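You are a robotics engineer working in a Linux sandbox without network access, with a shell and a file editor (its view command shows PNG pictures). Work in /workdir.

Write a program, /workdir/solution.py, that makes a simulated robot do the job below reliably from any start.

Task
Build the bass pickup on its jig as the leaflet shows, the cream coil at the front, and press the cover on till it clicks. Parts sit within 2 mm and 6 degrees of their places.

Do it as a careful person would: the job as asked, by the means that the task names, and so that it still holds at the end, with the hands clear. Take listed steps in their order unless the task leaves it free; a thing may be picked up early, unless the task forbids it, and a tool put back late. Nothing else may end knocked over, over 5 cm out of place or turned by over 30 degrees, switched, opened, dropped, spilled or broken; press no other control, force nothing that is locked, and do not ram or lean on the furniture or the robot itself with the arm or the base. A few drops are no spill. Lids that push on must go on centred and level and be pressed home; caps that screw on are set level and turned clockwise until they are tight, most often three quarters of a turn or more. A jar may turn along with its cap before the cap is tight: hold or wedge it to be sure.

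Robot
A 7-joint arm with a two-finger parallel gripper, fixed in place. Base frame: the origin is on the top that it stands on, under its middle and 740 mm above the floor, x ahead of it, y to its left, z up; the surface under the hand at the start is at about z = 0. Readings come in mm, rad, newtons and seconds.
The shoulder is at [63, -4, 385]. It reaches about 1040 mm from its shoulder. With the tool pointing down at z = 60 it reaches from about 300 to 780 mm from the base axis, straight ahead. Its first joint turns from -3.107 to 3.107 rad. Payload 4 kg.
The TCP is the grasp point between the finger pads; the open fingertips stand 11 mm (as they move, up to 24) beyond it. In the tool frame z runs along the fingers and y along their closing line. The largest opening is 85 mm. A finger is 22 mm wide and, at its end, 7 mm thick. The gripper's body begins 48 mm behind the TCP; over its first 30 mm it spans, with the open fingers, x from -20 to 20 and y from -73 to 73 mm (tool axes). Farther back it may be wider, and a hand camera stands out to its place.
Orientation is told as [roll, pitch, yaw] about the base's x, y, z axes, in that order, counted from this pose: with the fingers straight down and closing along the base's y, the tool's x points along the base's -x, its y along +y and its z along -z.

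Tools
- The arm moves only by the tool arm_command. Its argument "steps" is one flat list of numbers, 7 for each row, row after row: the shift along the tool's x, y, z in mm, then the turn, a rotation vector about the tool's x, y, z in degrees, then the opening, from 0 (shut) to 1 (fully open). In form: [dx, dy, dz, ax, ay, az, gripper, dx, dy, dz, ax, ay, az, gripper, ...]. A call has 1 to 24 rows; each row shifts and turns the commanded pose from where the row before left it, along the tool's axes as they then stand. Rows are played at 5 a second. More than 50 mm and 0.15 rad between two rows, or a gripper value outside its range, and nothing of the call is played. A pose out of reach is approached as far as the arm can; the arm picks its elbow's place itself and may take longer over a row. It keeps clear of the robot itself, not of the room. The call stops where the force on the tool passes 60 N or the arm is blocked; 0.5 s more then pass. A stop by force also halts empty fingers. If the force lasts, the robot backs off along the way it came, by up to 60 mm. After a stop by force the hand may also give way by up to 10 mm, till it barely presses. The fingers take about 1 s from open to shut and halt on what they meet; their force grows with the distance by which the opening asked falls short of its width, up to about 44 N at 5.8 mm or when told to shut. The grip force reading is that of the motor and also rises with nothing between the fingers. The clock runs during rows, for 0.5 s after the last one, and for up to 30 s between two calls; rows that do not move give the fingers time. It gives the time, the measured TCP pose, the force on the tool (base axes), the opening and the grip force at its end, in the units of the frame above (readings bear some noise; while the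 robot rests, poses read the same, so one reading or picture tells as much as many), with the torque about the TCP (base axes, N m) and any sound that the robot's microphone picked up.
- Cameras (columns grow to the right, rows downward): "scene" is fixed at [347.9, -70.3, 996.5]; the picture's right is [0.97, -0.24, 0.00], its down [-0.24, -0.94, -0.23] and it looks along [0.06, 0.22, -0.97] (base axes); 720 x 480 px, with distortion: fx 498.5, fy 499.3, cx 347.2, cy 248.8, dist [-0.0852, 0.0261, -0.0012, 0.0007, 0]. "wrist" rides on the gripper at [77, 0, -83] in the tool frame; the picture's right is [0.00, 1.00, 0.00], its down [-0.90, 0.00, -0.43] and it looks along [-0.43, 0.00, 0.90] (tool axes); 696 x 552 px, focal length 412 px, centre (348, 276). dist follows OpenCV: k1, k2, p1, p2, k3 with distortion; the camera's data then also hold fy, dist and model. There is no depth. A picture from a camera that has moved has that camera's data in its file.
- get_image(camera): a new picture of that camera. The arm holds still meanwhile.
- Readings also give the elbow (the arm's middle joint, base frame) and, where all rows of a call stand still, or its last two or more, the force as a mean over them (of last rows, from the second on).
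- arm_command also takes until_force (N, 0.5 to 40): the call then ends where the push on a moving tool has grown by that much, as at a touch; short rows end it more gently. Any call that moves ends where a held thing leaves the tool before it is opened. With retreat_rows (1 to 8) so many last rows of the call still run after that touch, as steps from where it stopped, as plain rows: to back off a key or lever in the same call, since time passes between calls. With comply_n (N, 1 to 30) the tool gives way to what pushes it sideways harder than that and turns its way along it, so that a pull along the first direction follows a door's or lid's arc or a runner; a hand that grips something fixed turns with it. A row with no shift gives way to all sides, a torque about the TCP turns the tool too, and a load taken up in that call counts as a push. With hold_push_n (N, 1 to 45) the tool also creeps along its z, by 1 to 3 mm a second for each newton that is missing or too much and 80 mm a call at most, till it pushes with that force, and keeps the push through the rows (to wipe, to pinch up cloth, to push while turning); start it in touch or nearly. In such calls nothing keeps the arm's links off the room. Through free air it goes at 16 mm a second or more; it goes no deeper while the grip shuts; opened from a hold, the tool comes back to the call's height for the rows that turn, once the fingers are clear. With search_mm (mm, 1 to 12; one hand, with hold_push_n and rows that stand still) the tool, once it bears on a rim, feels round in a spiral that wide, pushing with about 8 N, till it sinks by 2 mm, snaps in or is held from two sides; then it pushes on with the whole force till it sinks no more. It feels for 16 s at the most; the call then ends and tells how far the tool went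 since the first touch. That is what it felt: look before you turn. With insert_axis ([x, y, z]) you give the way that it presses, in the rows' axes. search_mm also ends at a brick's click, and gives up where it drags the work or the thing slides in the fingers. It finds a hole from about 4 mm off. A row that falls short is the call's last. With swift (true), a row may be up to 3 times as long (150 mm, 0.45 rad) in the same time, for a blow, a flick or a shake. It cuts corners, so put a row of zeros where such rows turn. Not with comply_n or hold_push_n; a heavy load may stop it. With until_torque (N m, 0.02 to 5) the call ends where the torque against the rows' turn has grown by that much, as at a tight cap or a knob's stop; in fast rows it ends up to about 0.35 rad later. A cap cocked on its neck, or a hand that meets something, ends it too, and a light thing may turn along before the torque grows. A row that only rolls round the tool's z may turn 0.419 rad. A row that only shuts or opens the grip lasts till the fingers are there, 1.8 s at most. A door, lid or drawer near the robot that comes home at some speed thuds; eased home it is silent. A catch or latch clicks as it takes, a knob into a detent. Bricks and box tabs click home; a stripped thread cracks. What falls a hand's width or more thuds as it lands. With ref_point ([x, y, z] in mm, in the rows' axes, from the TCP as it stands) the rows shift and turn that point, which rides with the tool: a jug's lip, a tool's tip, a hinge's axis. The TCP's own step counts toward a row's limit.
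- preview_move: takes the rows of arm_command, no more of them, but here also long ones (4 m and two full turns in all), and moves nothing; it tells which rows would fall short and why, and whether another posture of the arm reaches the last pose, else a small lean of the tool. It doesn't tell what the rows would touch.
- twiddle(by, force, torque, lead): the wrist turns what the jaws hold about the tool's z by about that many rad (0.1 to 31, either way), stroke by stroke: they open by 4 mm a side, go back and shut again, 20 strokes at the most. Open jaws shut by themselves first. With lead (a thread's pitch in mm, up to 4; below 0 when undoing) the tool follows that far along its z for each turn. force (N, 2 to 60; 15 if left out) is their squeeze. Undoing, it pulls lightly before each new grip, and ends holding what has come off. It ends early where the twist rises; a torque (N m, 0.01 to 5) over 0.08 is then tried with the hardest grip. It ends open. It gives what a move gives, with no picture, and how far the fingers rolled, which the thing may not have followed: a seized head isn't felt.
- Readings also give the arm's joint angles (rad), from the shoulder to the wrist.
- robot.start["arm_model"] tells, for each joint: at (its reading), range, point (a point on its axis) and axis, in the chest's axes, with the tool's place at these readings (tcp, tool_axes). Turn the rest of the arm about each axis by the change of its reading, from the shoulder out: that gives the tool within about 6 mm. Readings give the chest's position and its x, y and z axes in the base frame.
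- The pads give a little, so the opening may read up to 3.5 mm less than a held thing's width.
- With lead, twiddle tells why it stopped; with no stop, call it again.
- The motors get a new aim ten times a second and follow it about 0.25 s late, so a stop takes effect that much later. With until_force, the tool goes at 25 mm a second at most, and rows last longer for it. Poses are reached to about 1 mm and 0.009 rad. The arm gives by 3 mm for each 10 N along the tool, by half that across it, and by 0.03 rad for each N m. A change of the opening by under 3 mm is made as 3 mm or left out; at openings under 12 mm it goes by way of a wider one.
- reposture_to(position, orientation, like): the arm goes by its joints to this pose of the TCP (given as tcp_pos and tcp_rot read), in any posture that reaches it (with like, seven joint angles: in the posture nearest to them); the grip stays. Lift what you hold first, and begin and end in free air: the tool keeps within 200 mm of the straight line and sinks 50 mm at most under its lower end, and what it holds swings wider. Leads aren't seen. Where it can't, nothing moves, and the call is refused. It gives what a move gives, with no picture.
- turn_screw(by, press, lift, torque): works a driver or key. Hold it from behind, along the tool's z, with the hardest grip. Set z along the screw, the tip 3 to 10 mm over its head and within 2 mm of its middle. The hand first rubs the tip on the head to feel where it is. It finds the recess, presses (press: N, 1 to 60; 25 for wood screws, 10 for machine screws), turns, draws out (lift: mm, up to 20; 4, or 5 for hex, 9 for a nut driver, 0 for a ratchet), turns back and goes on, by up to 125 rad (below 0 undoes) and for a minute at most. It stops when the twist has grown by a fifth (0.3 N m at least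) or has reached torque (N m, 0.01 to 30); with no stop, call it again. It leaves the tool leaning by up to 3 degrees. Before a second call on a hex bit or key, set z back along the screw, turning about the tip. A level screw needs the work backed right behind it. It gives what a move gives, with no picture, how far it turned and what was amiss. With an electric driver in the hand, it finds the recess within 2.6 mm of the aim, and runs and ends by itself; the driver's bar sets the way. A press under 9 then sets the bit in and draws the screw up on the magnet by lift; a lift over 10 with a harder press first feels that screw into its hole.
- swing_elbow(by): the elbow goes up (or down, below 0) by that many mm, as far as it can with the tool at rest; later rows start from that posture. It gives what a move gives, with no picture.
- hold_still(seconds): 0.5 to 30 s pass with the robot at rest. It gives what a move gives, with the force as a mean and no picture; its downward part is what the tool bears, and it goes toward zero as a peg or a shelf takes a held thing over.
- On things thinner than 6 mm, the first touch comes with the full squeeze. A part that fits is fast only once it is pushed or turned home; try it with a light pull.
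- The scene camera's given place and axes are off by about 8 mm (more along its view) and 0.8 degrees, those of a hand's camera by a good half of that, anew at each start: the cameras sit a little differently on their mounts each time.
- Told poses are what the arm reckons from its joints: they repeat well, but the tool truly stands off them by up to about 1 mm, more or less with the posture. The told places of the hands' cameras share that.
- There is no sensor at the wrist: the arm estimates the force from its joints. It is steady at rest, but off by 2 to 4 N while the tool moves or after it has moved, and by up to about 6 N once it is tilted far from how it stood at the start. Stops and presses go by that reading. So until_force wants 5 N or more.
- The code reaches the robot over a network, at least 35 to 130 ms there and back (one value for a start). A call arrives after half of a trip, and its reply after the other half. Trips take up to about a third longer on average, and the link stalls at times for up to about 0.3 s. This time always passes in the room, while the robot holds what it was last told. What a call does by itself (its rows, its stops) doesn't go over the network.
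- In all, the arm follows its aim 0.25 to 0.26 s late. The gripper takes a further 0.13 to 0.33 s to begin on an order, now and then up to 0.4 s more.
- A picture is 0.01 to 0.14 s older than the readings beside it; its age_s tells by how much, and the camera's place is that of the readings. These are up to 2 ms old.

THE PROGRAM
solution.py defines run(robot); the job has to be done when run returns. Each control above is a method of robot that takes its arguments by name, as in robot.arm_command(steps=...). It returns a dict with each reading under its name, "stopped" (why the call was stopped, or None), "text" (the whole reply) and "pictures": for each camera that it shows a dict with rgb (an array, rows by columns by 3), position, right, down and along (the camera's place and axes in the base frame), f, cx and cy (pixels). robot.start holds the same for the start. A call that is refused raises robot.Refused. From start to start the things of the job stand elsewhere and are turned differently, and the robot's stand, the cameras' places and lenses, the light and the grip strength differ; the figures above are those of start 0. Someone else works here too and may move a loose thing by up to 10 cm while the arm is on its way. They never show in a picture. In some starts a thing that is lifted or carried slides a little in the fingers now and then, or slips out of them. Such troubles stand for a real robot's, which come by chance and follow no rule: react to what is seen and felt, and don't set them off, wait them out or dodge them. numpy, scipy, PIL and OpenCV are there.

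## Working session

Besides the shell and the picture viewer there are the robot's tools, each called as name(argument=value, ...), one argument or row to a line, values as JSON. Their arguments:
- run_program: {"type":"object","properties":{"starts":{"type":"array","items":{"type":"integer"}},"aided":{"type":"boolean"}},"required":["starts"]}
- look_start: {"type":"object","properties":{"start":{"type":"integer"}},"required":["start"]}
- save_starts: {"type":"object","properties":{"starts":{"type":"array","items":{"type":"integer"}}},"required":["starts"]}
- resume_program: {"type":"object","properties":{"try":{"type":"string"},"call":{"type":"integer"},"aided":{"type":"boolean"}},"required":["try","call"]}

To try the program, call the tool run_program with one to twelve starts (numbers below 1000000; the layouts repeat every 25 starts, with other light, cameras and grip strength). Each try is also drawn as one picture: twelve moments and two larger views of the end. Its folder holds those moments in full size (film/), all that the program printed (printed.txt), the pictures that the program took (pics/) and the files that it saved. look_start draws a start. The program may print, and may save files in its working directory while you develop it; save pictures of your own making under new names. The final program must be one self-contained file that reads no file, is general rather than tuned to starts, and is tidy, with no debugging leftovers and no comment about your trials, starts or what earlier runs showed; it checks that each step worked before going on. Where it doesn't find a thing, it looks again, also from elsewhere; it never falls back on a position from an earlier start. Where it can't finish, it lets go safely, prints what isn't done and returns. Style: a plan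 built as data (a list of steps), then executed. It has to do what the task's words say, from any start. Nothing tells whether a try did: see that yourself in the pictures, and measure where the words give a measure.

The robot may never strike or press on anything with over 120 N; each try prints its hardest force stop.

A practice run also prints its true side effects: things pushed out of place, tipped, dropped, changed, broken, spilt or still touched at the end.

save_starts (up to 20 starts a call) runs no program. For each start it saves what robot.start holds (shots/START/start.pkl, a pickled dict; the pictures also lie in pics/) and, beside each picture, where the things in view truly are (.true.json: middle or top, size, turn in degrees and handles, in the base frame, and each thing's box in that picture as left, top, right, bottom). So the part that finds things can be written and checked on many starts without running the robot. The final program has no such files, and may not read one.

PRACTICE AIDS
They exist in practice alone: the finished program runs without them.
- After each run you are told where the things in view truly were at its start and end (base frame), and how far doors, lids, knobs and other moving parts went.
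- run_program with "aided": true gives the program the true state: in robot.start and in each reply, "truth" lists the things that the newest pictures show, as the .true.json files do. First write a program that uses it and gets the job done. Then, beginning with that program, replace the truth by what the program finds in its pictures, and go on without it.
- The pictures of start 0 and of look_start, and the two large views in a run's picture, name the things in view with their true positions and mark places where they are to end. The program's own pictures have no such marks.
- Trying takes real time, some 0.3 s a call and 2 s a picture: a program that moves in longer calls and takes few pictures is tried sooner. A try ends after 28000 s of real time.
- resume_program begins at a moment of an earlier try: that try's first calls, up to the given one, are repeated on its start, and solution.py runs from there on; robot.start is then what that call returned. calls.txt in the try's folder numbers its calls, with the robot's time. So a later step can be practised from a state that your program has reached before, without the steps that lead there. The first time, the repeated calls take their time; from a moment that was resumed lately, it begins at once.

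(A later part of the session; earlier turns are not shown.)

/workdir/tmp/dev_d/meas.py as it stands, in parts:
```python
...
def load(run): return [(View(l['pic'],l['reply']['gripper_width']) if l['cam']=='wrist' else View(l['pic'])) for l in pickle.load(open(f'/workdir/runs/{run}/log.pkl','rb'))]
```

```bash
cd /workdir; cat dev/bench.py; sed -n 255,345p dev/job.py
```

```text
# ---------------------------------------------------------------- the bench

LEAFLET_TOP, LEAFLET_SLOPE, LEAFLET_HALF, LEAFLET_DEPTH = 270.0, rad(55), 210.0, 90.0
STATION_LEFT, STATION_RIGHT, NEIGHBOUR_LEAFLET = -300.0, 400.0, 172.0
OVER_ALL, OVERHANG = 305.0, 31.0
GAZE = np.array([-math.sin(rad(18)), 0.0, math.cos(rad(18))])


class Bench:
    """What is known of the room: the jig (y points away from its front), the leaflet behind it, and the things."""

    def __init__(self):
        self.jig = None
        self.leaflet = None
        self.leaflet_half = np.inf
        self.hue = None
        self.fixed = []
        self.loose = []
        self.built = []

    @property
    def things(self):
        return self.fixed + self.built + self.loose

    def besides(self, thing):
        return [other for other in self.things if other is not thing]

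    def on_work(self, thing):
        return (np.abs(self.jig.inv()(thing.pose.pos) - (0, 0, 50)) < (70, 35, 28)).all()

    def way_out(self, thing):
        """The shift that draws a thing out from under the plate, where that overhangs the jig's block."""
        u, v, z = self.jig.inv()(thing.pose(skin_of(thing.shape.boxes, 3.0))).T
        under = v[(np.abs(u) < 52) & (np.abs(v) < OVERHANG) & (z < JIG_TOP - 6)]
        if len(self.built) < 2 or not len(under):
            return np.zeros(3)
        return self.jig.rot @ (0, math.copysign(OVERHANG - np.abs(under).min(), under.mean()), 0.5)

    def on_station(self, points, margin=0.0):
        """Which points lie in this station's free room: before the sloping leaflets and short of the bench's end."""
        points = np.atleast_2d(points)
        u, v, z = self.jig.inv()(points).T
        slope = np.where(z < LEAFLET_TOP, np.maximum(z, 0) / math.tan(LEAFLET_SLOPE), np.inf) - margin
        aside, behind, _ = self.leaflet.inv()(points).T
        beside = np.abs(aside) > self.leaflet_half + margin
        return (behind < slope + LEAFLET_DEPTH * beside) & (u < STATION_RIGHT - margin) \
            & ((u > STATION_LEFT + margin) | (v < NEIGHBOUR_LEAFLET + slope))

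    def centre_leaflet(self, views):
        """Finds the leaflet's ends, as the stretch over which the pictures show its foot against the table."""
        aside = np.arange(-400.0, 400.0, 4.0)
        paper, table = (self.leaflet(np.outer(aside, (1, 0, 0)) + offset) for offset in ((0, 5, 7), (0, -8, 0)))
        votes = count = 0
        for view in views:
            contrast = np.subtract(*view.tints_at(np.array([paper, table]))) * (2, 2, 1)
            seen = view.shows(paper) & view.shows(table)
            votes, count = votes + seen * np.clip(np.linalg.norm(contrast, axis=1) - 0.15, -0.1, 0.1), count + seen
        stretch = ndimage.uniform_filter1d(votes / np.maximum(count, 1), round(LEAFLET_HALF / 2), mode="constant")
        self.leaflet, self.leaflet_half = self.leaflet @ flat(aside[np.argmax(stretch)], 0), LEAFLET_HALF + 12
        sheet = Shape([np.zeros((0, 9))], [block(self.leaflet_half, 160, 0.5)])
        middle = self.leaflet @ Pose(rot=turn([LEAFLET_SLOPE, 0, 0])) @ flat(0, 162)
        self.fixed = [Thing(Kind("leaflet", sheet, None), middle)]

    def hits(self, points, margin, ignored=None):
        """The things that come within a margin of the points."""
        low = points[points[:, 2] < 70]
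        return [thing for thing in self.besides(ignored)
                if len(low) and np.abs(low - thing.pose.pos).max(1).min() < 110
                and inside(thing.shape.boxes, thing.pose.inv()(low), margin).any()]

    def passes(self, tool, opening, floor):
        """Whether the arm reaches the pose with its hand above a floor and clear of the room."""
        if posture(tool) is None:
            return False
        hand = tool(hand_skin(round(opening)))
        points = np.vstack([hand, tool(corners_of(finger_boxes(opening)[[0, 4]]).reshape(-1, 3))])
        if self.leaflet is None:
            return points[:, 2].min() > LEAFLET_TOP and not inside(STAND_BOXES, points, 8).any()
        return hand[:, 2].min() > floor and self.on_station(points, 4).all() \
            and not inside(STAND_BOXES, points, 6).any()

    def allows(self, tool, opening, floor=10.0):
        """The same for a pose to work at, where the last joint must also be well short of its end."""
        return winding(tool) < 2.3 and self.passes(tool, opening, floor)

    def viewpoint(self, target, distance, twist=-math.pi, lean=0.0):
        """A tool pose from which the wrist camera sees the target, as near as can be to this twist and outward lean."""
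        options = [(abs(more_lean) + 0.25 * abs(more_twist) + 0.1 * farther, more_lean, more_twist, farther)
                   for more_lean in range(-48, 61, 12) for more_twist in range(-120, 121, 30)
                   for farther in (0, 40, 90)]
        for _, more_lean, more_twist, farther in sorted(options):
            rot = from_polar(azimuth(target), 1, 0, 0, -lean - rad(more_lean), twist + rad(more_twist)).rot
            tool = Pose(target - rot @ (CAMERA.pos + GAZE * (distance + farther)), rot)
            if tool.pos[2] > 85 and np.linalg.norm(tool.pos[:2] - AXIS) > 200 and self.allows(tool, FULL_OPENING, 70):
                return tool
        return None

    def route(self, start, goal, last_joint, opening, height):
        """Rows from one pose to another: up, across with the TCP at a height or over it, and down.

        From the very edge of its reach the hand draws in, or out, as it rises.
        """
        outward = turn_z(azimuth(start.pos))[:, 0]
        levels = (height, height + 50, height + 120, max(height, OVER_ALL))
        for pull, level, bow in itertools.product((0, -35, 35, -80), levels, (0.0, 0.5, 1.0)):
            first, last = (pose.raised(max(0.0, level - pose.pos[2])) for pose in (start.shifted(pull * outward), goal))
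            rows = sweep(first, last, last_joint, bow)
            if all(self.passes(pose, opening, 56) for pose in [first] * (pull != 0) + rows):
                return line(start, first) + rows + line(last, goal)
        return None
            if max(EMPTY, grasp.width - 3.5) < arm.width < grasp.width + 2:
                self.bench.loose.remove(thing)
                slip = (arm.pose.inv() @ grasp.tool).pos * (1, 0, 1)
                self.held, self.taken, self.grasp = Thing(grasp.kind, grasp.held.shifted(slip)), thing, grasp
                free = arm.aim.shifted(self.bench.way_out(thing))
                return arm.move([0.0, *through([arm.aim, free, *lifted(free)], 10.0)])
            if is_among(thing.pose.pos, self.doubted_spots) and arm.width < shut + EMPTY:
                self.empty_spots.append(thing.pose.pos)
        trace('  miss', pp(arm.pose.inv() @ grasp.tool), arm.width)  #dbg
        thing.failed_grasps.append(grasp.tool)
        arm.move([grasp.opening, *line(arm.aim, backed_off(arm.aim, 55), 15.0)])
        twice = len(thing.failed_grasps) % 2 == 0
        raise Setback(f"the fingers missed the {thing.kind.name}", thing.pose.pos if twice else None)

    def measure_held(self):
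        """Corrects where the held thing sits in the fingers, and gives the picture."""
        view = self.arm.look()
        pose, score = find_in_hand(self.held, view, self.arm.width)
        trace('  held', pp(self.held.pose.inv() @ pose), '%.2f' % score)  #dbg
        if self.arm.width < EMPTY:
            raise Setback(f"the {self.held.kind.name} has left the fingers")
        if score > 0.3:
            self.held.pose = pose
        return view

    def let_go(self, spare):
        arm = self.arm
        thing = Thing(self.held.kind, arm.pose @ self.held.pose)
        self.held = None
        rest = arm.relaxed()
        arm.move([rest, rest, max(NARROW, self.grasp.width + spare), *line(rest, rest.raised(12), 4.0),
                  *line(rest.raised(12), backed_off(rest.raised(12), 40), 20.0), FULL_OPENING])
        return thing

    def set_aside(self):
        """Puts the held thing down, level, on a free part of the table; failing that, back where it came from."""
        arm, held = self.arm, self.held
        self.measure_held()
        place, tool = free_place(self.bench, held.kind, held.pose, self.grasp.width, arm.pose.pos * (1, 1, 0))
        trace('aside', place and pp(place))  #dbg
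        tool = tool or self.grasp.tool
        self.travel(tool.raised(12))
        if held.shape is COIL_ON_EDGE and place is not None:
            return self.tip_over(place)
        arm.feel(line(arm.aim, arm.aim.raised(-15), 1.5), 5)
        trace('  down', arm.pose.pos - tool.pos, arm.force)  #dbg
        thing = self.let_go(10)
        if place is None:
            self.taken.failed_grasps.append(tool)
            self.bench.loose.append(self.taken)
            raise Setback("no free place on the table")
        thing.pose = flat(*thing.pose.pos[:2], place.pos[2], thing.pose.yaw)
        self.bench.loose.append(thing)
        return thing

    def tip_over(self, place):
        """Rolls a coil that stands on its edge past its balance, sets that edge down and draws the fingers off."""
        arm, bench = self.arm, self.bench
        tools = [place @ Pose((0, 5.5 * s, 6), turn([-s * rad(42), 0, 0])) @ flat(0, -5.5 * s) @ self.held.pose.inv()
                 for s in SIDES]
        tool = min(tools, key=lambda tool: (not bench.allows(tool, 20), len(bench.hits(tool(hand_skin(20)), 8))))
        arm.glide(line(arm.aim, tool, 4.0))
        arm.feel(line(arm.aim, arm.aim.raised(-10), 1.5), 7)
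        trace('rolled', pp(place.inv() @ arm.pose @ self.held.pose), arm.force, arm.width)  #dbg
        self.held = None
        arm.move([20.0, 20.0, *line(arm.aim, backed_off(arm.aim, 40), 5.0)])
        raise Setback("a coil stood on its edge", place.pos)

    def recover(self):
        """Gets the hand free after a setback, and looks round where something is amiss or has slipped out."""
        arm = self.arm
        if self.held is not None:
            place = arm.lately
            arm.play([0.0, 0.0])
            if arm.width < EMPTY:
                trace('LOST', self.held.kind.name, place, arm.pose.pos)  #dbg
                self.held, self.amiss = None, place
        start = arm.relaxed()
        clear = start.raised(max(0.0, 110.0 - start.pos[2]))
        arm.move([*line(arm.aim, start), *line(start, clear, 15.0), FULL_OPENING if self.held is None else 0.0])
        if self.amiss is not None:
            if self.held is not None:
                self.set_aside()
            self.look_round(self.amiss * (1, 1, 0))
            self.amiss = None

    # ---- fitting

    def sighted(self, thing, view, in_view):
        """Where one picture shows a built thing, and how well; the jig in that picture takes out the camera's error."""
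        bench, jig = self.bench, self.bench.built[0]
```

```bash
cd /workdir; cat dev/vis0.py dev/vis1.py; cat dev/lib.py; cat dev/mk.sh; cat dev/final.py
```

```text
# ---------------------------------------------------------------- outlines

def stroke(a, b, facing=UP, pitch=2.5, least=1):
    """Edge samples along a straight line; each row is point, tangent and the side it is seen from."""
    a, b = np.array(a, float), np.array(b, float)
    n = max(least, int(np.linalg.norm(b - a) / pitch) - 1)
    s = (np.arange(n)[:, None] + 1) / (n + 1)
    return np.hstack([a + (b - a) * s, np.tile(np.r_[unit(b - a), facing], (n, 1))])


def ring(x, y, z, radius, start=0.0, sweep=2 * math.pi, side=0, pitch=2.0):
    """Edge samples along a level arc, seen from above (side 0), from outside (side 1) or from in between."""
    n = max(10, int(abs(sweep) * radius / pitch))
    t = start + sweep * (np.arange(n) + 0.5) / n
    out = np.stack([np.cos(t), np.sin(t), 0 * t], 1)
    return np.hstack([[x, y, z] + radius * out, np.cross(UP, out), unit(side * out + (1 - side) * UP)])


def rectangle(hx, hy, z, side=0, x=0.0, y=0.0, pitch=2.5, least=1):
    corners = [(x + hx, y - hy, z), (x + hx, y + hy, z), (x - hx, y + hy, z), (x - hx, y - hy, z)]
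    outward = [(1, 0, 0), (0, 1, 0), (-1, 0, 0), (0, -1, 0)]
    return np.vstack([stroke(a, b, np.multiply(out, side) if side else UP, pitch, least)
                      for a, b, out in zip(corners, corners[1:] + corners[:1], outward)])


def oval(half, radius, z, side=0):
    return np.vstack([edge for s in (1, -1) for edge in (
        ring(s * half, 0, z, radius, -s * math.pi / 2, math.pi, side),
        stroke((-half, s * radius, z), (half, s * radius, z), (0, s * side, 0) if side else UP))])


def moved(edges, pose):
    return np.hstack([pose(edges[:, :3]), edges[:, 3:6] @ pose.rot.T, edges[:, 6:] @ pose.rot.T])


def rod(x, y, radius, foot, top):
    return np.array([x, y, foot]), np.array([x, y, top]), radius


class Shape:
    """Edges to look for, solid boxes, rods (two ends and a radius), and the outline from above."""

    def __init__(self, edges, boxes=(), rods=(), outline=None):
        self.edges = np.vstack(edges)
        self.boxes = np.array(boxes, float).reshape(-1, 2, 3)
        self.rods = rods
        self.reach = np.abs(self.boxes).max(initial=0.0)
        self.outline = self.edges[self.edges[:, 8] > 0.5] if outline is None else outline

    def seen_from(self, eye):
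        """Points and tangents of the edges that face an eye given in the shape's own frame."""
        rows = [self.edges]
        for start, end, radius in self.rods:
            aside = np.cross(unit(end - start), eye - start)
            toward = unit(np.cross(aside, end - start))
            share = min(1.0, radius / np.linalg.norm(aside))
            for side in SIDES:
                out = radius * (share * toward + side * math.sqrt(1 - share ** 2) * unit(aside))
                rows.append(stroke(start + out, end + out, toward, 1.5))
        rows = np.vstack(rows)
        faces = np.sum(unit(eye - rows[:, :3]) * rows[:, 6:], 1) > 0.15
        return rows[faces, :3], rows[faces, 3:6]


def hidden_by(boxes, points, eye):
    """Which points lie behind one of the boxes, all given in one frame."""
    ray = eye - points
    ray = np.where(np.abs(ray) < 1e-6, 1e-6, ray)
    t = (boxes[:, :, None, :] - points) / ray
    near, far = t.min(1).max(2), t.max(1).min(2)
    return ((near < far) & (far > 0.004) & (near < 1)).any(0)


def sample(image, uv):
    return cv2.remap(image, np.asarray(uv, np.float32), None, cv2.INTER_LINEAR)


def tint_of(rgb):
    """Colour as the logarithms of red over green, green over blue, and brightness."""
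    logs = np.log(rgb + 6)
    return np.stack([logs[..., 0] - logs[..., 1], logs[..., 1] - logs[..., 2], logs.mean(-1)], -1)


def camera_of(picture):
    return Pose(picture["position"], Rotation.from_matrix(
        np.array([picture["right"], picture["down"], picture["along"]]).T).as_matrix())


class View:
    """A picture with its camera; one from the wrist is placed by the tool's pose and the camera's mount on it."""

    def __init__(self, picture, tool=None, mount=None, width=None):
        self.tool = tool
        self.camera = camera_of(picture) if tool is None else tool @ mount
        self.focal = np.array([picture["f"], picture.get("fy", picture["f"])])
        self.centre = np.array([picture["cx"], picture["cy"]]) - 0.5
        self.dist = picture.get("dist")
        self.rgb = picture["rgb"]
        self.image = cv2.GaussianBlur(self.rgb.astype(np.float32), (0, 0), 0.8)
        self.noise = max(0.25, float(np.median(np.linalg.norm(self.image[::3, 2:] - self.image[::3, :-2], axis=2))) / 2)
        self.clear = np.zeros(self.rgb.shape[:2], np.uint8)
        self.clear[4:-4, 4:-4] = 1
        if tool is not None:
            stand = np.minimum(STAND_BOXES, (np.inf, np.inf, 230.0))
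            own = np.zeros_like(self.clear)
            for corners in self.project(np.vstack([tool(corners_of(finger_boxes(width))), corners_of(stand)])):
                cv2.fillConvexPoly(own, cv2.convexHull(np.round(corners).astype(np.int32)), 1)
            self.clear[cv2.dilate(own, np.ones((7, 7), np.uint8)) > 0] = 0

    def unmasked(self):
        view = copy.copy(self)
        view.clear = np.pad(np.ones_like(self.clear[4:-4, 4:-4]), 4)
        return view

    def project(self, points):
        local = (points - self.camera.pos) @ self.camera.rot
        xy = local[..., :2] / np.maximum(local[..., 2:], 5.0)
        if self.dist is not None:
            k1, k2, p1, p2, k3 = self.dist
            x, y = np.clip(xy[..., 0], -1.3, 1.3), np.clip(xy[..., 1], -1.3, 1.3)
            r2 = x * x + y * y
            gain = 1 + r2 * (k1 + r2 * (k2 + r2 * k3))
            xy = np.stack([x * gain + 2 * p1 * x * y + p2 * (r2 + 2 * x * x),
                           y * gain + p1 * (r2 + 2 * y * y) + 2 * p2 * x * y], -1)
        return xy * self.focal + self.centre

    def tints_at(self, points):
        return tint_of(sample(self.image, self.project(points)))

    def shows(self, points):
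        u, v = np.round(self.project(points)).astype(int).T
        rows, columns = self.clear.shape
        return self.clear[np.clip(v, 0, rows - 1), np.clip(u, 0, columns - 1)] > 0

    def edges_near(self, points, tangents, reach):
        """For each point: the image normal, how far along it the best edge lies, and that edge's clarity (0 to 1)."""
        uv = self.project(points)
        along = unit(self.project(points + 0.2 * tangents) - uv)
        normal = along[:, ::-1] * (1, -1)
        offsets = np.arange(-math.ceil(reach) - 1.5, math.ceil(reach) + 1.6, 0.5)
        profile = sum(sample(self.image, (uv + s * along)[:, None] + offsets[:, None] * normal[:, None])
                      for s in (-1.8, 0.0, 1.8)) / 3
        slope = np.linalg.norm(profile[:, 3:] - profile[:, :-3], axis=2) / 1.5 / self.noise
        offsets = (offsets[3:] + offsets[:-3]) / 2
        before, here, after = slope[:, :-2], slope[:, 1:-1], slope[:, 2:]
        clarity = np.where((here >= before) & (here > after), here ** 2 / (here ** 2 + 9), 0)
        best = np.argmax(clarity * here ** 0.3 * np.exp(-0.5 * (offsets[1:-1] / reach) ** 2), 1)
        k = np.arange(len(uv))
        bend = np.minimum(before[k, best] - 2 * here[k, best] + after[k, best], -1e-6)
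        shift = offsets[1:-1][best] + np.clip(0.25 * (before[k, best] - after[k, best]) / bend, -0.3, 0.3)
        return normal, shift, clarity[k, best]


# ---------------------------------------------------------------- searching pictures

LEVEL = 3.0


class Chart:
    """A level grid of cells about a frame, on which a set of pictures is laid out."""

    def __init__(self, views, frame, half_x, half_y, cell):
        self.frame, self.cell = frame, cell
        x, y = np.meshgrid(np.arange(-half_x, half_x, cell), np.arange(-half_y, half_y, cell))
        self.ground = frame(np.dstack([x, y, 0 * x]))
        self.size = x.shape
        self.padded = [cv2.getOptimalDFTSize(n + int(90 / cell)) for n in self.size]
        self.views = views
        self.spectra = {}

    def blend(self, z, layer_of):
        """The mean of a layer made from each picture as it would lie at height z; steep views count most."""
        total, weights = 0.0, np.full(self.size, 1e-3, np.float32)
        points = (self.ground + (0, 0, z)).astype(np.float32)
        for view in self.views:
            uv = view.project(points).astype(np.float32)
            seen = cv2.erode(cv2.remap(view.clear, uv, None, cv2.INTER_NEAREST), None) > 0
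            if seen.any():
                weight = seen * np.clip(unit(view.camera.pos - points)[..., 2] - 0.35, 0, 1) ** 2
                total = total + weight * layer_of(sample(view.image, uv), seen)
                weights += weight
        return total / weights

    @staticmethod
    def edge_layer(image, seen):
        """Edges as complex numbers of twice their direction, near 1 in size where they are clear."""
        gx, gy = cv2.Sobel(image, -1, 1, 0), cv2.Sobel(image, -1, 0, 1)
        xx, yy, xy = (np.einsum("ijk,ijk->ij", a, b) for a, b in ((gx, gx), (gy, gy), (gx, gy)))
        return (yy - xx - 2j * xy) / (xx + yy + 12 * np.median((xx + yy)[seen]) + 1)

    def spectrum(self, level):
        if level not in self.spectra:
            field = np.zeros(self.size) + self.blend(level * LEVEL, self.edge_layer)
            self.spectra[level] = fft.fft2(field.astype(np.complex64), self.padded)
        return self.spectra[level]

    def search(self, shape, heights=(0.0,), yaws=45, keep=1, apart=10.0):
        """Scores and level poses, with the foot at one of the heights, at which the shape's top edges are best seen."""
        edges = shape.outline
        levels = np.round(edges[:, 2] / LEVEL).astype(int)
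        best, best_yaw, best_z = np.zeros((3,) + self.size)
        for yaw in np.arange(yaws) * math.pi / yaws:
            place = (edges[:, 0] + 1j * edges[:, 1]) * np.exp(1j * yaw) / self.cell
            cells = np.round([place.imag, place.real]).astype(int)
            doubled = ((edges[:, 3] + 1j * edges[:, 4]) * np.exp(1j * yaw)) ** 2 / len(edges)
            patterns = {}
            for level in set(levels):
                pattern = np.zeros(self.padded, np.complex64)
                np.add.at(pattern, tuple(cells[:, levels == level]), doubled[levels == level])
                patterns[level] = fft.fft2(pattern).conj()
            for z in heights:
                product = sum(self.spectrum(level + round(z / LEVEL)) * pattern for level, pattern in patterns.items())
                score = fft.ifft2(product).real[:self.size[0], :self.size[1]]
                better = score > best
                best[better], best_yaw[better], best_z[better] = score[better], yaw, z
        peaks = np.argwhere((best == ndimage.maximum_filter(best, int(2 * apart / self.cell) | 1)) & (best > 0.05))
        return [(best[cell], flat(*self.ground[cell][:2], best_z[cell], self.frame.yaw + best_yaw[cell]))
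                for cell in sorted(map(tuple, peaks), key=lambda cell: -best[cell])[:keep]]
import pickle,sys,time,json,glob,os
MODS=open('/workdir/dev/ORDER').read().split()
exec(compile(''.join(open(f'/workdir/dev/{n}.py').read() for n in MODS),'/workdir/tmp/all.py','exec'))
open('/workdir/tmp/all.py','w').write(''.join(open(f'/workdir/dev/{n}.py').read() for n in MODS))
np.set_printoptions(precision=2,suppress=True,linewidth=170)
def trace(*a): print(*a)
def overlay(view,items,zoom=2,pad=25,gamma=1,full=False):
    pts=[];
    for sh,pose in items:
        p,t=sh.seen_from(pose.inv()(view.camera.pos)); p=pose(p); pts.append(view.project(p[view.shows(p)]))
    uv=np.vstack(pts) if pts else np.zeros((0,2))
    if full or not len(uv): lo=np.array([0,0]); hi=np.array([696,552])
    else: lo=np.maximum(uv.min(0)-pad,0).astype(int); hi=(uv.max(0)+pad).astype(int)
    im=cv2.resize(view.rgb[lo[1]:hi[1],lo[0]:hi[0],::-1],None,fx=zoom,fy=zoom,interpolation=cv2.INTER_CUBIC)
    im=(255*(im/255.)**gamma).astype(np.uint8)
    for u in (uv-lo+.5)*zoom-.5: cv2.circle(im,tuple(np.round(u*16).astype(int)),14 if zoom>1.5 else 8,(255,0,255),-1,cv2.LINE_AA,4)
    return im
def sheet(ims,cols,out='/workdir/tmp/a.png'):
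    h=max(i.shape[0] for i in ims);w=max(i.shape[1] for i in ims)
    ims=[cv2.copyMakeBorder(i,0,h-i.shape[0],0,w-i.shape[1],0) for i in ims]
    while len(ims)%cols: ims.append(np.zeros_like(ims[0]))
    cv2.imwrite(out,np.vstack([np.hstack(ims[i:i+cols]) for i in range(0,len(ims),cols)]))
def pp(p): return '(%.2f %.2f %.2f | %.2f %.2f %.2f)'%(*p.pos,*np.degrees(Rotation.from_matrix(p.rot).as_euler('xyz')))
def tool_of(r): return Pose(r["tcp_pos"], Rotation.from_euler("xyz", r["tcp_rot"]).as_matrix() @ DOWN)
def views(run):
    run=f'/workdir/runs/{run}' if os.path.isdir(f'/workdir/runs/{run}') else glob.glob(f'/workdir/runs/{run}*')[0]
    L=pickle.load(open(run+'/log.pkl','rb')); m=Pose(*L[-1]['mount'])
    old=np.linalg.norm(m.pos)<50
    V=[View(l['pic'],tool_of(l['reply']),CAMERA@m if old else m,l['reply']['gripper_width']) for l in L]
    if old:
        g=pickle.load(open(sorted(glob.glob(run+'/state_*.pkl'))[0],'rb'))['jig']
        jig,m,sc=calibrate(Pose(*g),CAMERA@m,[v for v in V[:19] if v.shows(g[0][None])[0]])
        for v in V: v.camera=v.tool@m
        L[0]['jig']=jig; L[0]['score']=sc
    else: L[0]['jig']=Pose(*pickle.load(open(sorted(glob.glob(run+'/state_*.pkl'))[0],'rb'))['jig'])
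    L[0]['run']=run; L[0]['mount']=m
    return V,L
def state(L,n=None):
    f=sorted(glob.glob(L[0]['run']+'/state_*.pkl'),key=lambda p:int(p.split('_')[-1][:-4]))
    return pickle.load(open(f[0] if n is None else L[0]['run']+f'/state_{n}.pkl','rb'))
def crop(view,pos,half=60,zoom=3,gamma=1,items=()):
    c=view.project(np.array(pos,float)); lo=np.clip(c-half,0,[696-2*half,552-2*half]).astype(int); hi=lo+2*half
    im=cv2.resize(view.rgb[lo[1]:hi[1],lo[0]:hi[0],::-1],None,fx=zoom,fy=zoom,interpolation=cv2.INTER_CUBIC)
    im=(255*(im/255.)**gamma).astype(np.uint8)
    for sh,pose in items:
        p,t=sh.seen_from(pose.inv()(view.camera.pos))
        for u in (view.project(pose(p))-lo+.5)*zoom-.5: cv2.circle(im,tuple(np.round(u*16).astype(int)),12,(255,0,255),-1,cv2.LINE_AA,4)
    return im
def truth(l,*names): return [(t['name'],t['centre'],t.get('turn'),t.get('size')) for t in l['truth'] or [] if any(n in t['name'] for n in names)]
def P6(x,y,z,a,b,c): return Pose((x,y,z),Rotation.from_euler('xyz',[a,b,c],degrees=True).as_matrix())
def offline(L,n=None):
    """a Builder without robot, from checkpoint n"""
    s=state(L,n); b=Builder.__new__(Builder); b.bench=Bench(); P=lambda p: None if p is None else Pose(*p)
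    T=lambda ts:[Thing(KINDS.get(n) or Kind("jig",JIG,WOOD),P(p)) for n,p in ts]
    b.bench.jig,b.bench.leaflet,b.bench.hue=P(s['jig']),P(s['leaflet']),s['hue']; b.bench.leaflet_half=222; b.empty_spots=[]; b.troubled_spots=[]; b.perches={}
    b.bench.loose,b.bench.built=T(s['loose']),T(s['built'])
    d=L[0]['jig']@b.bench.built[0].pose.inv()
    for t in b.bench.things: t.pose=d@t.pose
    b.bench.jig=flat(*L[0]['jig'].pos,L[0]['jig'].yaw)
    b.fitted=dict(zip(PLAN,b.bench.built[1:]))
    return b,PLAN[s['step']],s
def events(L,word):
    pic=ck=None
    for line in open(L[0]['run']+'/trace.txt'):
        if line.startswith('  pic'): pic=int(line.split()[1])
        if line.startswith('  ckpt'): ck=int(line.split()[1])
        if line.startswith(word): yield pic,ck,line.strip()
def plain_views(run,jig):
    """views of a run without log: told cameras, calibrated on the jig"""
    V={}
    for f in sorted(glob.glob(f'/workdir/runs/{run}/pics/*wrist.png')):
        n=int(f.split('/')[-1].split('_')[0]); pic=json.load(open(f[:-3]+'json')); pic['rgb']=cv2.imread(f)[...,::-1].copy()
        V[n]=View(pic,camera_of(pic)@CAMERA.inv(),CAMERA,85.)
    first=[v for v in list(V.values())[1:20] if v.shows(jig.pos[None])[0]]
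    jig,m,sc=calibrate(jig,CAMERA,first); remount(V.values(),m); print('cal',pp(jig),sc)
    b=Builder.__new__(Builder); b.bench=bench=Bench(); b.empty_spots=[]; b.troubled_spots=[]; b.perches={}; b.fitted={}
    vs=list(V.values())[1:20]
    ground = jig(np.mgrid[-250:300:10, -150:170:10, 0:1].reshape(3, -1).T)
    bench.hue = np.median(vs[0].tints_at(ground[vs[0].shows(ground)][None])[0], 0)[:2]
    feet = Chart(vs[:3], flat(*jig((30, 215, 0))[:2], 0, jig.yaw), 200, 70, 1.5).search(LEAFLET_FOOT, yaws=120)
    bench.jig, bench.leaflet = flat(*jig.pos,jig.yaw), facing(feet[0][1], jig)
    bench.built=[Thing(Kind("jig", JIG, WOOD), jig)]; bench.centre_leaflet(vs)
    return V,b
#!/bin/bash
cd /workdir/dev; for n in $(cat ORDER) "$@"; do cat $n.py; done > ../solution.py; python -m py_compile ../solution.py && wc -l ../solution.py
import re,collections,ast,sys
mods=open('/workdir/dev/ORDER').read().split()
src=open('/workdir/dev/head.txt').read()+''.join(open(f'/workdir/dev/{n}.py').read() for n in mods)
lines=[l.rstrip() for l in src.split('\n') if not l.rstrip().endswith('#dbg')]
s=re.sub(r'\n{4,}','\n\n\n','\n'.join(lines)).rstrip()+'\n'
out=sys.argv[1] if len(sys.argv)>1 else '/workdir/solution.py'
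open(out,'w').write(s)
tree=ast.parse(s)
words=collections.Counter(n.id if isinstance(n,ast.Name) else n.attr for n in ast.walk(tree) if isinstance(n,(ast.Name,ast.Attribute)) and isinstance(n.ctx,ast.Load))
for n in ast.walk(tree):
    name=n.name if isinstance(n,(ast.FunctionDef,ast.ClassDef)) else (n.id if isinstance(n,ast.Name) else n.attr) if isinstance(n,(ast.Name,ast.Attribute)) and isinstance(n.ctx,ast.Store) else n.name.split('.')[-1] if isinstance(n,ast.alias) else None
    if name and not words[name] and not name.startswith('_'): print('unused',name,getattr(n,'lineno',''))
    if isinstance(n,ast.FunctionDef):
        loads={m.id for m in ast.walk(n) if isinstance(m,ast.Name) and isinstance(m.ctx,ast.Load)}
        st={m.id for m in ast.walk(n) if isinstance(m,ast.Name) and isinstance(m.ctx,ast.Store)}|{a.arg for a in n.args.args}|{m.name for m in ast.walk(n) if isinstance(m,ast.ExceptHandler) and m.name}
        u=st-loads-{'_','self'}
        if u: print('unused in',n.name,u)
L=s.split('\n'); print(len(L),'lines; long:',sum(len(l)>120 for l in L))
for i,l in enumerate(L):
    if len(l)>120: print(i+1,l)
```

```bash
cd /workdir; cat runs/060_start275/pre.txt | head -40; head -40 runs/060_start275/trace.txt; cat runs/060_start275/calls.txt | head -30; cat dev/fit.py
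```

```text
  pic 0 t 5.4
find jig (-234.46 472.84 0.06 | -0.01 0.00 2.75) 0.28062596711188575 (-0.12 -2.10 3.49 | 0.28 0.10 0.07)
find jig (-54.32 472.91 0.04 | 0.00 -0.00 -2.37) 0.28512577516405285 (0.23 -1.48 2.31 | 0.03 -0.07 -0.05)
find jig (-65.59 577.34 0.19 | -0.01 0.00 0.65) 0.4306780558875935 (-0.11 -4.97 10.77 | 0.39 0.11 0.06)
  pic 1 t 9.1
find jig (-67.31 370.39 0.12 | -0.01 -0.00 0.77) 0.374683258750345 (-0.19 -1.97 7.34 | 0.52 0.06 0.03)
find jig (-206.57 638.01 -0.07 | 0.00 0.00 -2.60) 0.1749328187832531 (-0.02 1.57 -3.90 | -0.06 -0.06 -0.03)
find jig (-26.14 515.52 -0.11 | -0.00 0.00 90.79) 0.35432481035883384 (0.23 3.05 -6.70 | -0.10 -0.05 -0.03)
   short None [-84.85 191.55  22.37] [ 3.06  0.96 -1.58  1.57  0.96  1.55 -0.82]
   short None [-358.2   264.8    22.67] [ 3.06  0.94 -1.56  1.58  0.94  1.53 -0.8 ]
   short None [-624.35  189.25   22.67] [ 3.06  0.94 -1.57  1.59  0.94  1.52 -0.81]
   short None [-738.55  -10.45   20.47] [ 3.06  0.74 -1.51  1.81  0.77  1.32 -0.77]
   short None [-101.3   -35.2     3.47] [ 3.08 -0.42 -3.04  1.64 -0.06  1.08  0.11]
   short None [ -28.05 -310.25    3.77] [ 3.08 -0.42 -3.04  1.65 -0.06  1.07  0.12]
   short None [ 172.55 -510.55    3.87] [ 3.08 -0.42 -3.04  1.65 -0.06  1.07  0.12]
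   short None [ 446.6  -583.2     3.67] [ 3.08 -0.42 -3.04  1.65 -0.06  1.07  0.12]
   short None [ 590.82 -417.66    3.31] [ 3.08 -0.41 -3.04  1.66 -0.06  1.07  0.11]
SETBACK the jig is not in sight
   short None [ 569.88 -535.28    3.97] [ 3.07 -0.41 -3.04  1.67 -0.07  1.07  0.13]
   short None [ 533.59 -645.64    3.67] [ 3.07 -0.41 -3.04  1.67 -0.07  1.07  0.13]
  pic 2 t 65.5
find jig (-232.50 -527.76 0.02 | 0.01 -0.00 0.75) 0.35936911270477456 (-0.18 -0.26 1.33 | 0.29 -0.01 -0.00)
find jig (-74.05 -526.67 -0.00 | 0.00 -0.00 0.73) 0.30877105581677494 (0.04 -0.12 -0.35 | 0.10 -0.03 -0.01)
find jig (-105.50 -560.09 -0.00 | -0.00 -0.01 89.78) 0.23654722233107975 (0.16 -0.26 -0.12 | 0.27 -0.02 -0.01)
  pic 3 t 70.3
find jig (273.27 -609.24 -0.03 | 0.03 -0.01 90.65) 0.3845538139148317 (0.69 0.69 -1.54 | 0.37 -0.88 -0.42)
find jig (100.07 -450.53 -0.04 | -0.00 -0.00 90.73) 0.30855379483963014 (-0.10 1.00 -2.19 | 0.04 0.12 0.06)
find jig (-26.89 -582.17 0.02 | 0.00 0.00 0.87) 0.34426273454999806 (0.04 -0.74 1.17 | 0.18 -0.03 -0.01)
  pic 4 t 74.9
find jig (177.67 -523.31 -0.00 | -0.01 -0.01 1.57) 0.2972303719774815 (0.26 0.08 -0.15 | -0.37 0.05 0.03)
find jig (339.72 -525.89 0.07 | 0.00 0.00 0.84) 0.34040683706411645 (-0.02 -1.86 4.10 | 0.20 -0.04 -0.01)
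find jig (539.42 -231.47 -0.03 | -0.01 0.01 90.29) 0.3457958484500718 (1.12 -0.33 -2.24 | -0.48 0.01 0.03)
  pic 5 t 79.3
find jig (322.68 -174.65 -0.10 | 0.01 0.01 0.58) 0.27934210181552094 (0.79 2.78 -6.10 | 0.03 0.10 0.01)
find jig (483.61 -279.34 -0.03 | 0.01 -0.00 0.80) 0.31470156798711696 (-0.03 1.28 -1.77 | 0.03 0.21 0.10)
find jig (490.81 -375.05 0.05 | 0.01 0.00 0.79) 0.3588853701041376 (-0.45 -1.94 2.94 | 0.22 0.16 0.07)
   short None [-11.5  -40.6    0.87] [ 3.06 -0.62 -3.06  1.31 -0.07  1.22  0.1 ]
   short None [  62.15 -315.55    1.07] [ 3.06 -0.62 -3.06  1.31 -0.06  1.22  0.1 ]
   short None [ 262.25 -514.95    0.87] [ 3.06 -0.62 -3.06  1.3  -0.07  1.22  0.11]
   short None [ 534.   -587.2     1.77] [ 3.06 -0.61 -3.06  1.32 -0.07  1.21  0.12]
   short None [ 650.08 -534.38  138.87] [ 3.07 -0.52 -3.04  1.03 -0.07  1.59  0.11]
   short None [ 612.29 -644.64  137.47] [ 3.07 -0.51 -3.04  1.06 -0.08  1.58  0.12]
  pic 0 t 756.6
find jig (-233.82 -524.41 -0.09 | 0.00 -0.00 0.68) 0.35790359599440574 (0.07 2.52 -5.16 | 0.13 0.02 0.01)
find jig (-202.10 -555.26 -0.01 | -0.00 -0.01 90.58) 0.3874109451080755 (0.06 0.65 -0.24 | 0.17 -0.09 -0.04)
find jig (-113.03 -244.04 0.01 | -0.01 -0.00 90.56) 0.27648787236657446 (-0.47 -1.38 0.27 | 0.44 0.20 0.12)
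  pic 1 t 762.8
find jig (271.58 -609.90 -0.05 | 0.03 -0.01 90.55) 0.38985287298739263 (0.56 1.38 -2.49 | 0.44 -0.98 -0.47)
find jig (129.85 -580.80 0.01 | -0.00 -0.01 0.69) 0.3271361121621236 (-0.12 -0.54 0.30 | -0.04 0.19 0.10)
find jig (268.82 -449.37 -0.09 | 0.02 -0.01 90.54) 0.3154758319632102 (0.34 2.32 -5.29 | 0.31 -0.63 -0.30)
  pic 2 t 768.7
find jig (335.37 -524.63 0.05 | -0.01 -0.00 1.59) 0.2854754929510136 (0.19 -1.54 3.02 | -0.43 -0.10 -0.05)
find jig (178.49 -529.64 0.03 | 0.01 0.00 0.76) 0.34427251717824975 (0.47 -0.51 2.01 | 0.24 0.01 0.01)
find jig (538.34 -233.73 -0.03 | -0.01 0.01 90.30) 0.34518802425750983 (1.11 -0.20 -2.37 | -0.40 -0.04 0.00)
  pic 3 t 775.2
find jig (483.16 -379.85 -0.12 | 0.01 0.00 0.80) 0.3851718054789473 (-0.30 3.08 -7.36 | 0.16 0.26 0.12)
find jig (332.72 -184.21 0.07 | 0.00 0.01 0.83) 0.29022491183324356 (0.69 -1.69 4.34 | 0.55 -0.17 -0.10)
find jig (602.45 -248.97 0.09 | 0.00 -0.00 90.69) 0.30671869526435036 (-0.01 -2.51 5.40 | 0.08 0.11 0.05)
   short None [-10.8  -41.4    0.57] [ 3.06 -0.62 -3.06  1.3  -0.06  1.22  0.1 ]
   short None [  62.85 -316.35    0.57] [ 3.06 -0.62 -3.06  1.3  -0.06  1.22  0.1 ]
   short None [ 262.55 -515.85    0.17] [ 3.06 -0.62 -3.06  1.31 -0.06  1.21  0.1 ]
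   short None [ 534.9  -587.2     0.37] [ 3.06 -0.62 -3.06  1.32 -0.07  1.22  0.11]
   short None [ 684.99 -436.37    0.31] [ 3.06 -0.6  -3.06  1.35 -0.07  1.2   0.11]
SETBACK the jig is not in sight
   short None [ 652.68 -537.98    0.37] [ 3.06 -0.59 -3.06  1.36 -0.07  1.2   0.12]
   short None [ 615.59 -646.84    0.07] [ 3.06 -0.59 -3.07  1.37 -0.07  1.19  0.13]
  pic 4 t 814.9
find jig (-237.04 -525.31 -0.02 | 0.00 -0.00 0.71) 0.3565026031422947 (-0.21 0.93 -1.30 | 0.20 0.02 0.01)
find jig (-76.68 -522.12 0.03 | -0.01 0.00 -0.11) 0.2526611857917508 (-0.28 -0.80 2.04 | -0.28 0.02 0.01)
find jig (-109.86 -397.10 -0.02 | -0.00 -0.00 90.54) 0.27720674640014625 (-0.09 1.15 -1.19 | 0.08 -0.01 -0.00)
  pic 5 t 821.1
find jig (272.93 -608.72 -0.06 | 0.03 -0.01 90.57) 0.3879581007325018 (0.30 1.95 -3.37 | 0.39 -0.94 -0.46)
find jig (-30.82 -582.65 0.06 | 0.00 -0.00 0.75) 0.35588640931092536 (-0.03 -1.65 3.18 | 0.20 0.10 0.05)
find jig (-30.81 -484.21 -0.01 | 0.00 -0.00 0.73) 0.2917561546389442 (0.09 0.53 -0.33 | 0.02 0.14 0.07)
  pic 6 t 826.9
find jig (176.66 -525.96 -0.02 | 0.00 0.00 0.69) 0.3481284376502382 (0.38 0.79 -0.98 | 0.10 0.04 0.02)
find jig (337.56 -526.13 0.01 | 0.00 0.00 0.74) 0.33843399519235523 (-0.01 -0.19 0.32 | 0.10 -0.00 0.00)
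find jig (174.36 -429.71 -0.03 | 0.00 -0.00 0.68) 0.28201372755309245 (0.24 1.27 -1.68 | 0.02 0.09 0.05)
  pic 7 t 832.9
find jig (481.04 -377.09 -0.09 | 0.01 -0.00 0.75) 0.3722154247458248 (-0.04 2.42 -5.20 | -0.01 0.30 0.14)
1 0.1 s get_image
2 5.4 s arm_command
3 5.4 s get_image
4 9.1 s arm_command
5 9.1 s get_image
6 18.5 s arm_command
7 19.7 s arm_command
8 23.4 s arm_command
9 26.1 s arm_command
10 29.2 s arm_command
11 36.5 s arm_command
12 38.4 s arm_command
13 41.2 s arm_command
14 43.7 s arm_command
15 46.2 s arm_command
16 48.6 s arm_command
17 51.2 s arm_command
18 51.2 s get_image
19 53.2 s arm_command
20 55.6 s arm_command
21 62.5 s arm_command
22 63.6 s arm_command
23 65.5 s swing_elbow
24 65.8 s get_image
25 70.3 s arm_command
26 70.4 s get_image
27 74.9 s arm_command
28 74.9 s get_image
29 79.3 s arm_command
30 79.4 s get_image


def in_sight(view, points, things):
    seen = view.shows(points)
    for thing in things:
        into = thing.pose.inv()
        if np.linalg.norm(into(points[0])) < thing.shape.reach + 160:
            seen &= ~hidden_by(thing.shape.boxes, into(points), into(view.camera.pos))
    return seen


def match(view, shape, pose, others, reach):
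    """Compares the edges of a shape with a picture.

    Gives, for each edge point in sight, how its place in the picture changes with the shape's pose (6 columns)
    and with the camera's (6 more), how far off it is in pixels, and how clear the edge is.
    """
    eye = pose.inv()(view.camera.pos)
    local, tangents = shape.seen_from(eye)
    points = pose(local)
    seen = ~hidden_by(shape.boxes, local, eye) & in_sight(view, points, others) if len(local) else np.zeros(0, bool)
    if not seen.any():
        return np.zeros((0, 12)), np.zeros(0), np.zeros(0)
    normal, miss, clarity = view.edges_near(points[seen], tangents[seen] @ pose.rot.T, reach)
    ahead = view.camera.inv()(points[seen])
    gain = np.c_[normal, -np.sum(normal * ahead[:, :2], 1) / ahead[:, 2]] * view.focal[0] / ahead[:, 2:]
    own = gain @ view.camera.rot.T @ pose.rot
    return np.c_[own, np.cross(local[seen], own), -gain, -np.cross(ahead, gain)], miss, clarity


def solve(matches, reach, slack, strayed):
    """The step that best explains the matches, with outliers played down, and how well they then agree (0 to 1)."""
    slopes, miss, clarity = map(np.concatenate, zip(*matches))
    slopes, stiffness = slopes[:, :len(slack)], 1 / np.square(slack)
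    step = np.zeros(len(slack))
    for scale in np.geomspace(reach, 0.3 * reach, 5):
        weight = clarity / (1 + ((miss - slopes @ step) / scale) ** 2) ** 2 / scale ** 2 / 4
        step = np.linalg.solve(slopes.T * weight @ slopes + np.diag(stiffness),
                               slopes.T @ (weight * miss) - stiffness * strayed)
    return step, np.sum(clarity * np.exp(-((miss - slopes @ step) / 0.9) ** 2)) / (len(miss) + 5)


def stepped(pose, step):
    return pose @ Pose(step[:3], turn(step[3:6]))


ON_TABLE = np.array([20, 20, 0.6, 0.002, 0.002, 0.3])
AS_BEFORE = np.array([20, 20, 0.15, 0.002, 0.002, 0.3])
LEVEL_REST = np.array([20, 20, 2.0, 0.002, 0.002, 0.3])
ROLLING = np.array([0, 0, 0, 0.15, 0, 0])
PROPPED = np.array([20, 20, 10, 0.06, 0.3, 0.3])
ANYHOW = np.array([20, 20, 10, 0.3, 0.3, 0.3])


def fit(shape, pose, views, slack=ON_TABLE, others=(), reaches=(7, 4, 2.5, 1.5)):
    """Moves a pose till the shape's edges lie on those in the pictures; slack limits each of its six freedoms."""
    strayed, score = np.zeros(6), 0.0
    for reach in reaches:
        step, score = solve([match(view, shape, pose, others, reach) for view in views], reach, slack, strayed)
        pose, strayed = stepped(pose, step), strayed + step
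    return pose, score


def best_fit(shape, guesses, *args, doubt=0.0):
    """The best of the fits from several guesses; doubt marks each down for every mm it lies off the first guess."""
    ends = corners_of(shape.boxes[:1])[0]

    def merit(result):
        return result[1] - doubt * np.linalg.norm(result[0](ends) - guesses[0](ends), axis=1).mean()
    return max((fit(shape, guess, *args) for guess in guesses), key=merit)


def along(pose):
    """Guesses along a shape's length, since one end edge is easily taken for another."""
    return [pose @ flat(shift, 0) for shift in (0, 2.5, -2.5, 5, -5, 8, -8)]


def remount(views, mount):
    for view in views:
        view.camera = view.tool @ mount


def calibrate(jig, mount, views, height_slack=1.0):
    """Finds the jig's pose together with the way the wrist camera sits on its mount."""
    slack = np.array([30, 30, height_slack, 0.002, 0.002, 0.2, 8, 8, 8, 0.012, 0.012, 0.012])
    strayed = np.zeros(12)
    remount(views, mount)
    for reach in (20, 14, 9, 6, 4, 2.5, 1.5, 1.5):
        step, score = solve([match(view, JIG, jig, (), reach) for view in views], reach, slack, strayed)
        jig, mount, strayed = stepped(jig, step), stepped(mount, step[6:]), strayed + step
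        remount(views, mount)
    return jig, mount, score
```

```bash
cd /workdir; cat > tmp/j3.py <<'E'
import pickle,glob,numpy as np
np.set_printoptions(precision=2,suppress=True,linewidth=170)
for f in sorted(glob.glob('runs/060_*/log.pkl'))+sorted(glob.glob('runs/059_*/log.pkl')):
    L=pickle.load(open(f,'rb'))
    J=np.array([l['reply']['joint angles'] for l in L])
    print(f[5:18],J.min(0),J.max(0))
E
python tmp/j3.py; cat runs/060_start275/pics/000_wrist.json | head -c 600; ls shots/0 shots/0/pics
```

```text
060_start266/ [-2.02  0.41 -0.78  0.3  -0.57  0.26 -1.53] [0.25 1.5  0.53 2.15 0.45 1.86 1.46]
060_start267/ [-0.91  0.47 -0.39  0.34 -0.54  0.28 -1.26] [0.18 1.37 0.52 2.07 0.24 1.6  1.6 ]
060_start268/ [-1.29  0.47 -0.22  0.38 -0.64  0.29 -1.26] [-0.    1.47  0.65  2.21  0.23  1.64  2.64]
060_start269/ [-0.86  0.47 -0.58  0.32 -0.5   0.28 -2.16] [0.07 1.38 0.36 2.06 0.84 1.58 1.43]
060_start270/ [-1.67  0.38 -0.46  0.32 -0.55  0.37 -1.65] [-0.55  1.35  0.5   2.24  0.52  1.57  1.25]
060_start271/ [ 0.72  0.12 -0.65  0.41 -0.69  0.33 -1.76] [2.18 1.41 0.68 2.45 0.49 1.46 1.4 ]
060_start272/ [-0.81  0.46 -0.49  0.39 -0.49  0.27 -1.34] [-0.07  1.36  0.37  2.07  0.53  1.53  1.34]
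060_start273/ [-0.86  0.47 -0.33  0.3  -0.47  0.27 -1.78] [0.08 1.51 0.62 2.2  0.36 1.86 1.42]
060_start274/ [-0.92  0.48 -0.46  0.29 -0.67  0.27 -1.36] [-0.03  1.51  0.38  2.15  0.51  1.85  1.35]
060_start275/ [ 1.12 -0.7  -2.91  1.24 -0.36  1.24  0.15] [ 2.81 -0.65 -2.59  1.26 -0.14  1.3   0.3 ]
059_start256/ [-0.86  0.47 -0.52  0.43 -0.57  0.28 -1.74] [0.09 1.4  0.6  2.08 0.58 1.52 1.47]
059_start257/ [ 0.11  0.1  -0.25  0.95 -0.71  0.18 -0.92] [1.43 1.01 0.43 2.47 0.48 1.2  1.15]
059_start258/ [-1.31  0.48 -0.55  0.43 -0.47  0.28 -2.29] [0.46 1.52 0.44 2.04 0.34 1.57 2.15]
059_start259/ [ 0.16  0.13 -0.46  1.05 -0.55  0.14 -1.18] [1.23 0.99 0.3  2.46 0.72 1.17 0.92]
059_start260/ [-0.91  0.46 -0.3   0.41 -0.47  0.26 -1.3 ] [0.07 1.37 0.46 2.08 0.31 1.53 1.41]
059_start261/ [-0.85  0.48 -0.26  0.32 -0.54  0.29 -1.83] [0.05 1.43 0.65 2.06 0.29 1.59 1.46]
059_start262/ [-0.73  0.47 -0.3   0.36 -0.66  0.27 -1.31] [-0.05  1.36  0.65  2.06  0.31  1.54  1.49]
059_start263/ [-1.1   0.48 -0.52  0.29 -0.63  0.26 -1.49] [0.13 1.5  0.52 2.06 0.62 1.88 1.45]
059_start264/ [-0.7   0.56 -0.49  0.41 -0.59  0.27 -1.55] [0.07 1.43 0.54 1.93 0.48 1.56 1.48]
059_start265/ [-0.99  0.48 -0.5   0.33 -0.59  0.27 -1.5 ] [0.11 1.32 0.5  2.07 0.54 1.58 1.49]
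{"position": [324.5, 120.7, 385.5], "right": [-0.0045, 1.0, -0.0019], "down": [0.9034, 0.0049, 0.4287], "along": [0.4287, 0.0002, -0.9034], "f": 412.1, "cx": 348.0, "cy": 276.0, "age_s": 0.02}shots/0:
pics
start.pkl

shots/0/pics:
000_scene.json
000_scene.png
000_scene.true.json
000_wrist.json
000_wrist.png
000_wrist.true.json
```

save_starts(
  starts=[275,400,425,450,475,407,432,409,434,421,446,401,402,403,404,405,406,408,410,411],
)

```text
shots/275: start.pkl, pics/000_scene.true.json, pics/000_wrist.true.json
shots/400: start.pkl, pics/000_scene.true.json, pics/000_wrist.true.json
shots/425: start.pkl, pics/000_scene.true.json, pics/000_wrist.true.json
shots/450: start.pkl, pics/000_scene.true.json, pics/000_wrist.true.json
shots/475: start.pkl, pics/000_scene.true.json, pics/000_wrist.true.json
shots/407: start.pkl, pics/000_scene.true.json, pics/000_wrist.true.json
shots/432: start.pkl, pics/000_scene.true.json, pics/000_wrist.true.json
shots/409: start.pkl, pics/000_scene.true.json, pics/000_wrist.true.json
shots/434: start.pkl, pics/000_scene.true.json, pics/000_wrist.true.json
shots/421: start.pkl, pics/000_scene.true.json, pics/000_wrist.true.json
shots/446: start.pkl, pics/000_scene.true.json, pics/000_wrist.true.json
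shots/401: start.pkl, pics/000_scene.true.json, pics/000_wrist.true.json
shots/402: start.pkl, pics/000_scene.true.json, pics/000_wrist.true.json
shots/403: start.pkl, pics/000_scene.true.json, pics/000_wrist.true.json
shots/404: start.pkl, pics/000_scene.true.json, pics/000_wrist.true.json
shots/405: start.pkl, pics/000_scene.true.json, pics/000_wrist.true.json
shots/406: start.pkl, pics/000_scene.true.json, pics/000_wrist.true.json
shots/408: start.pkl, pics/000_scene.true.json, pics/000_wrist.true.json
shots/410: start.pkl, pics/000_scene.true.json, pics/000_wrist.true.json
shots/411: start.pkl, pics/000_scene.true.json, pics/000_wrist.true.json
```

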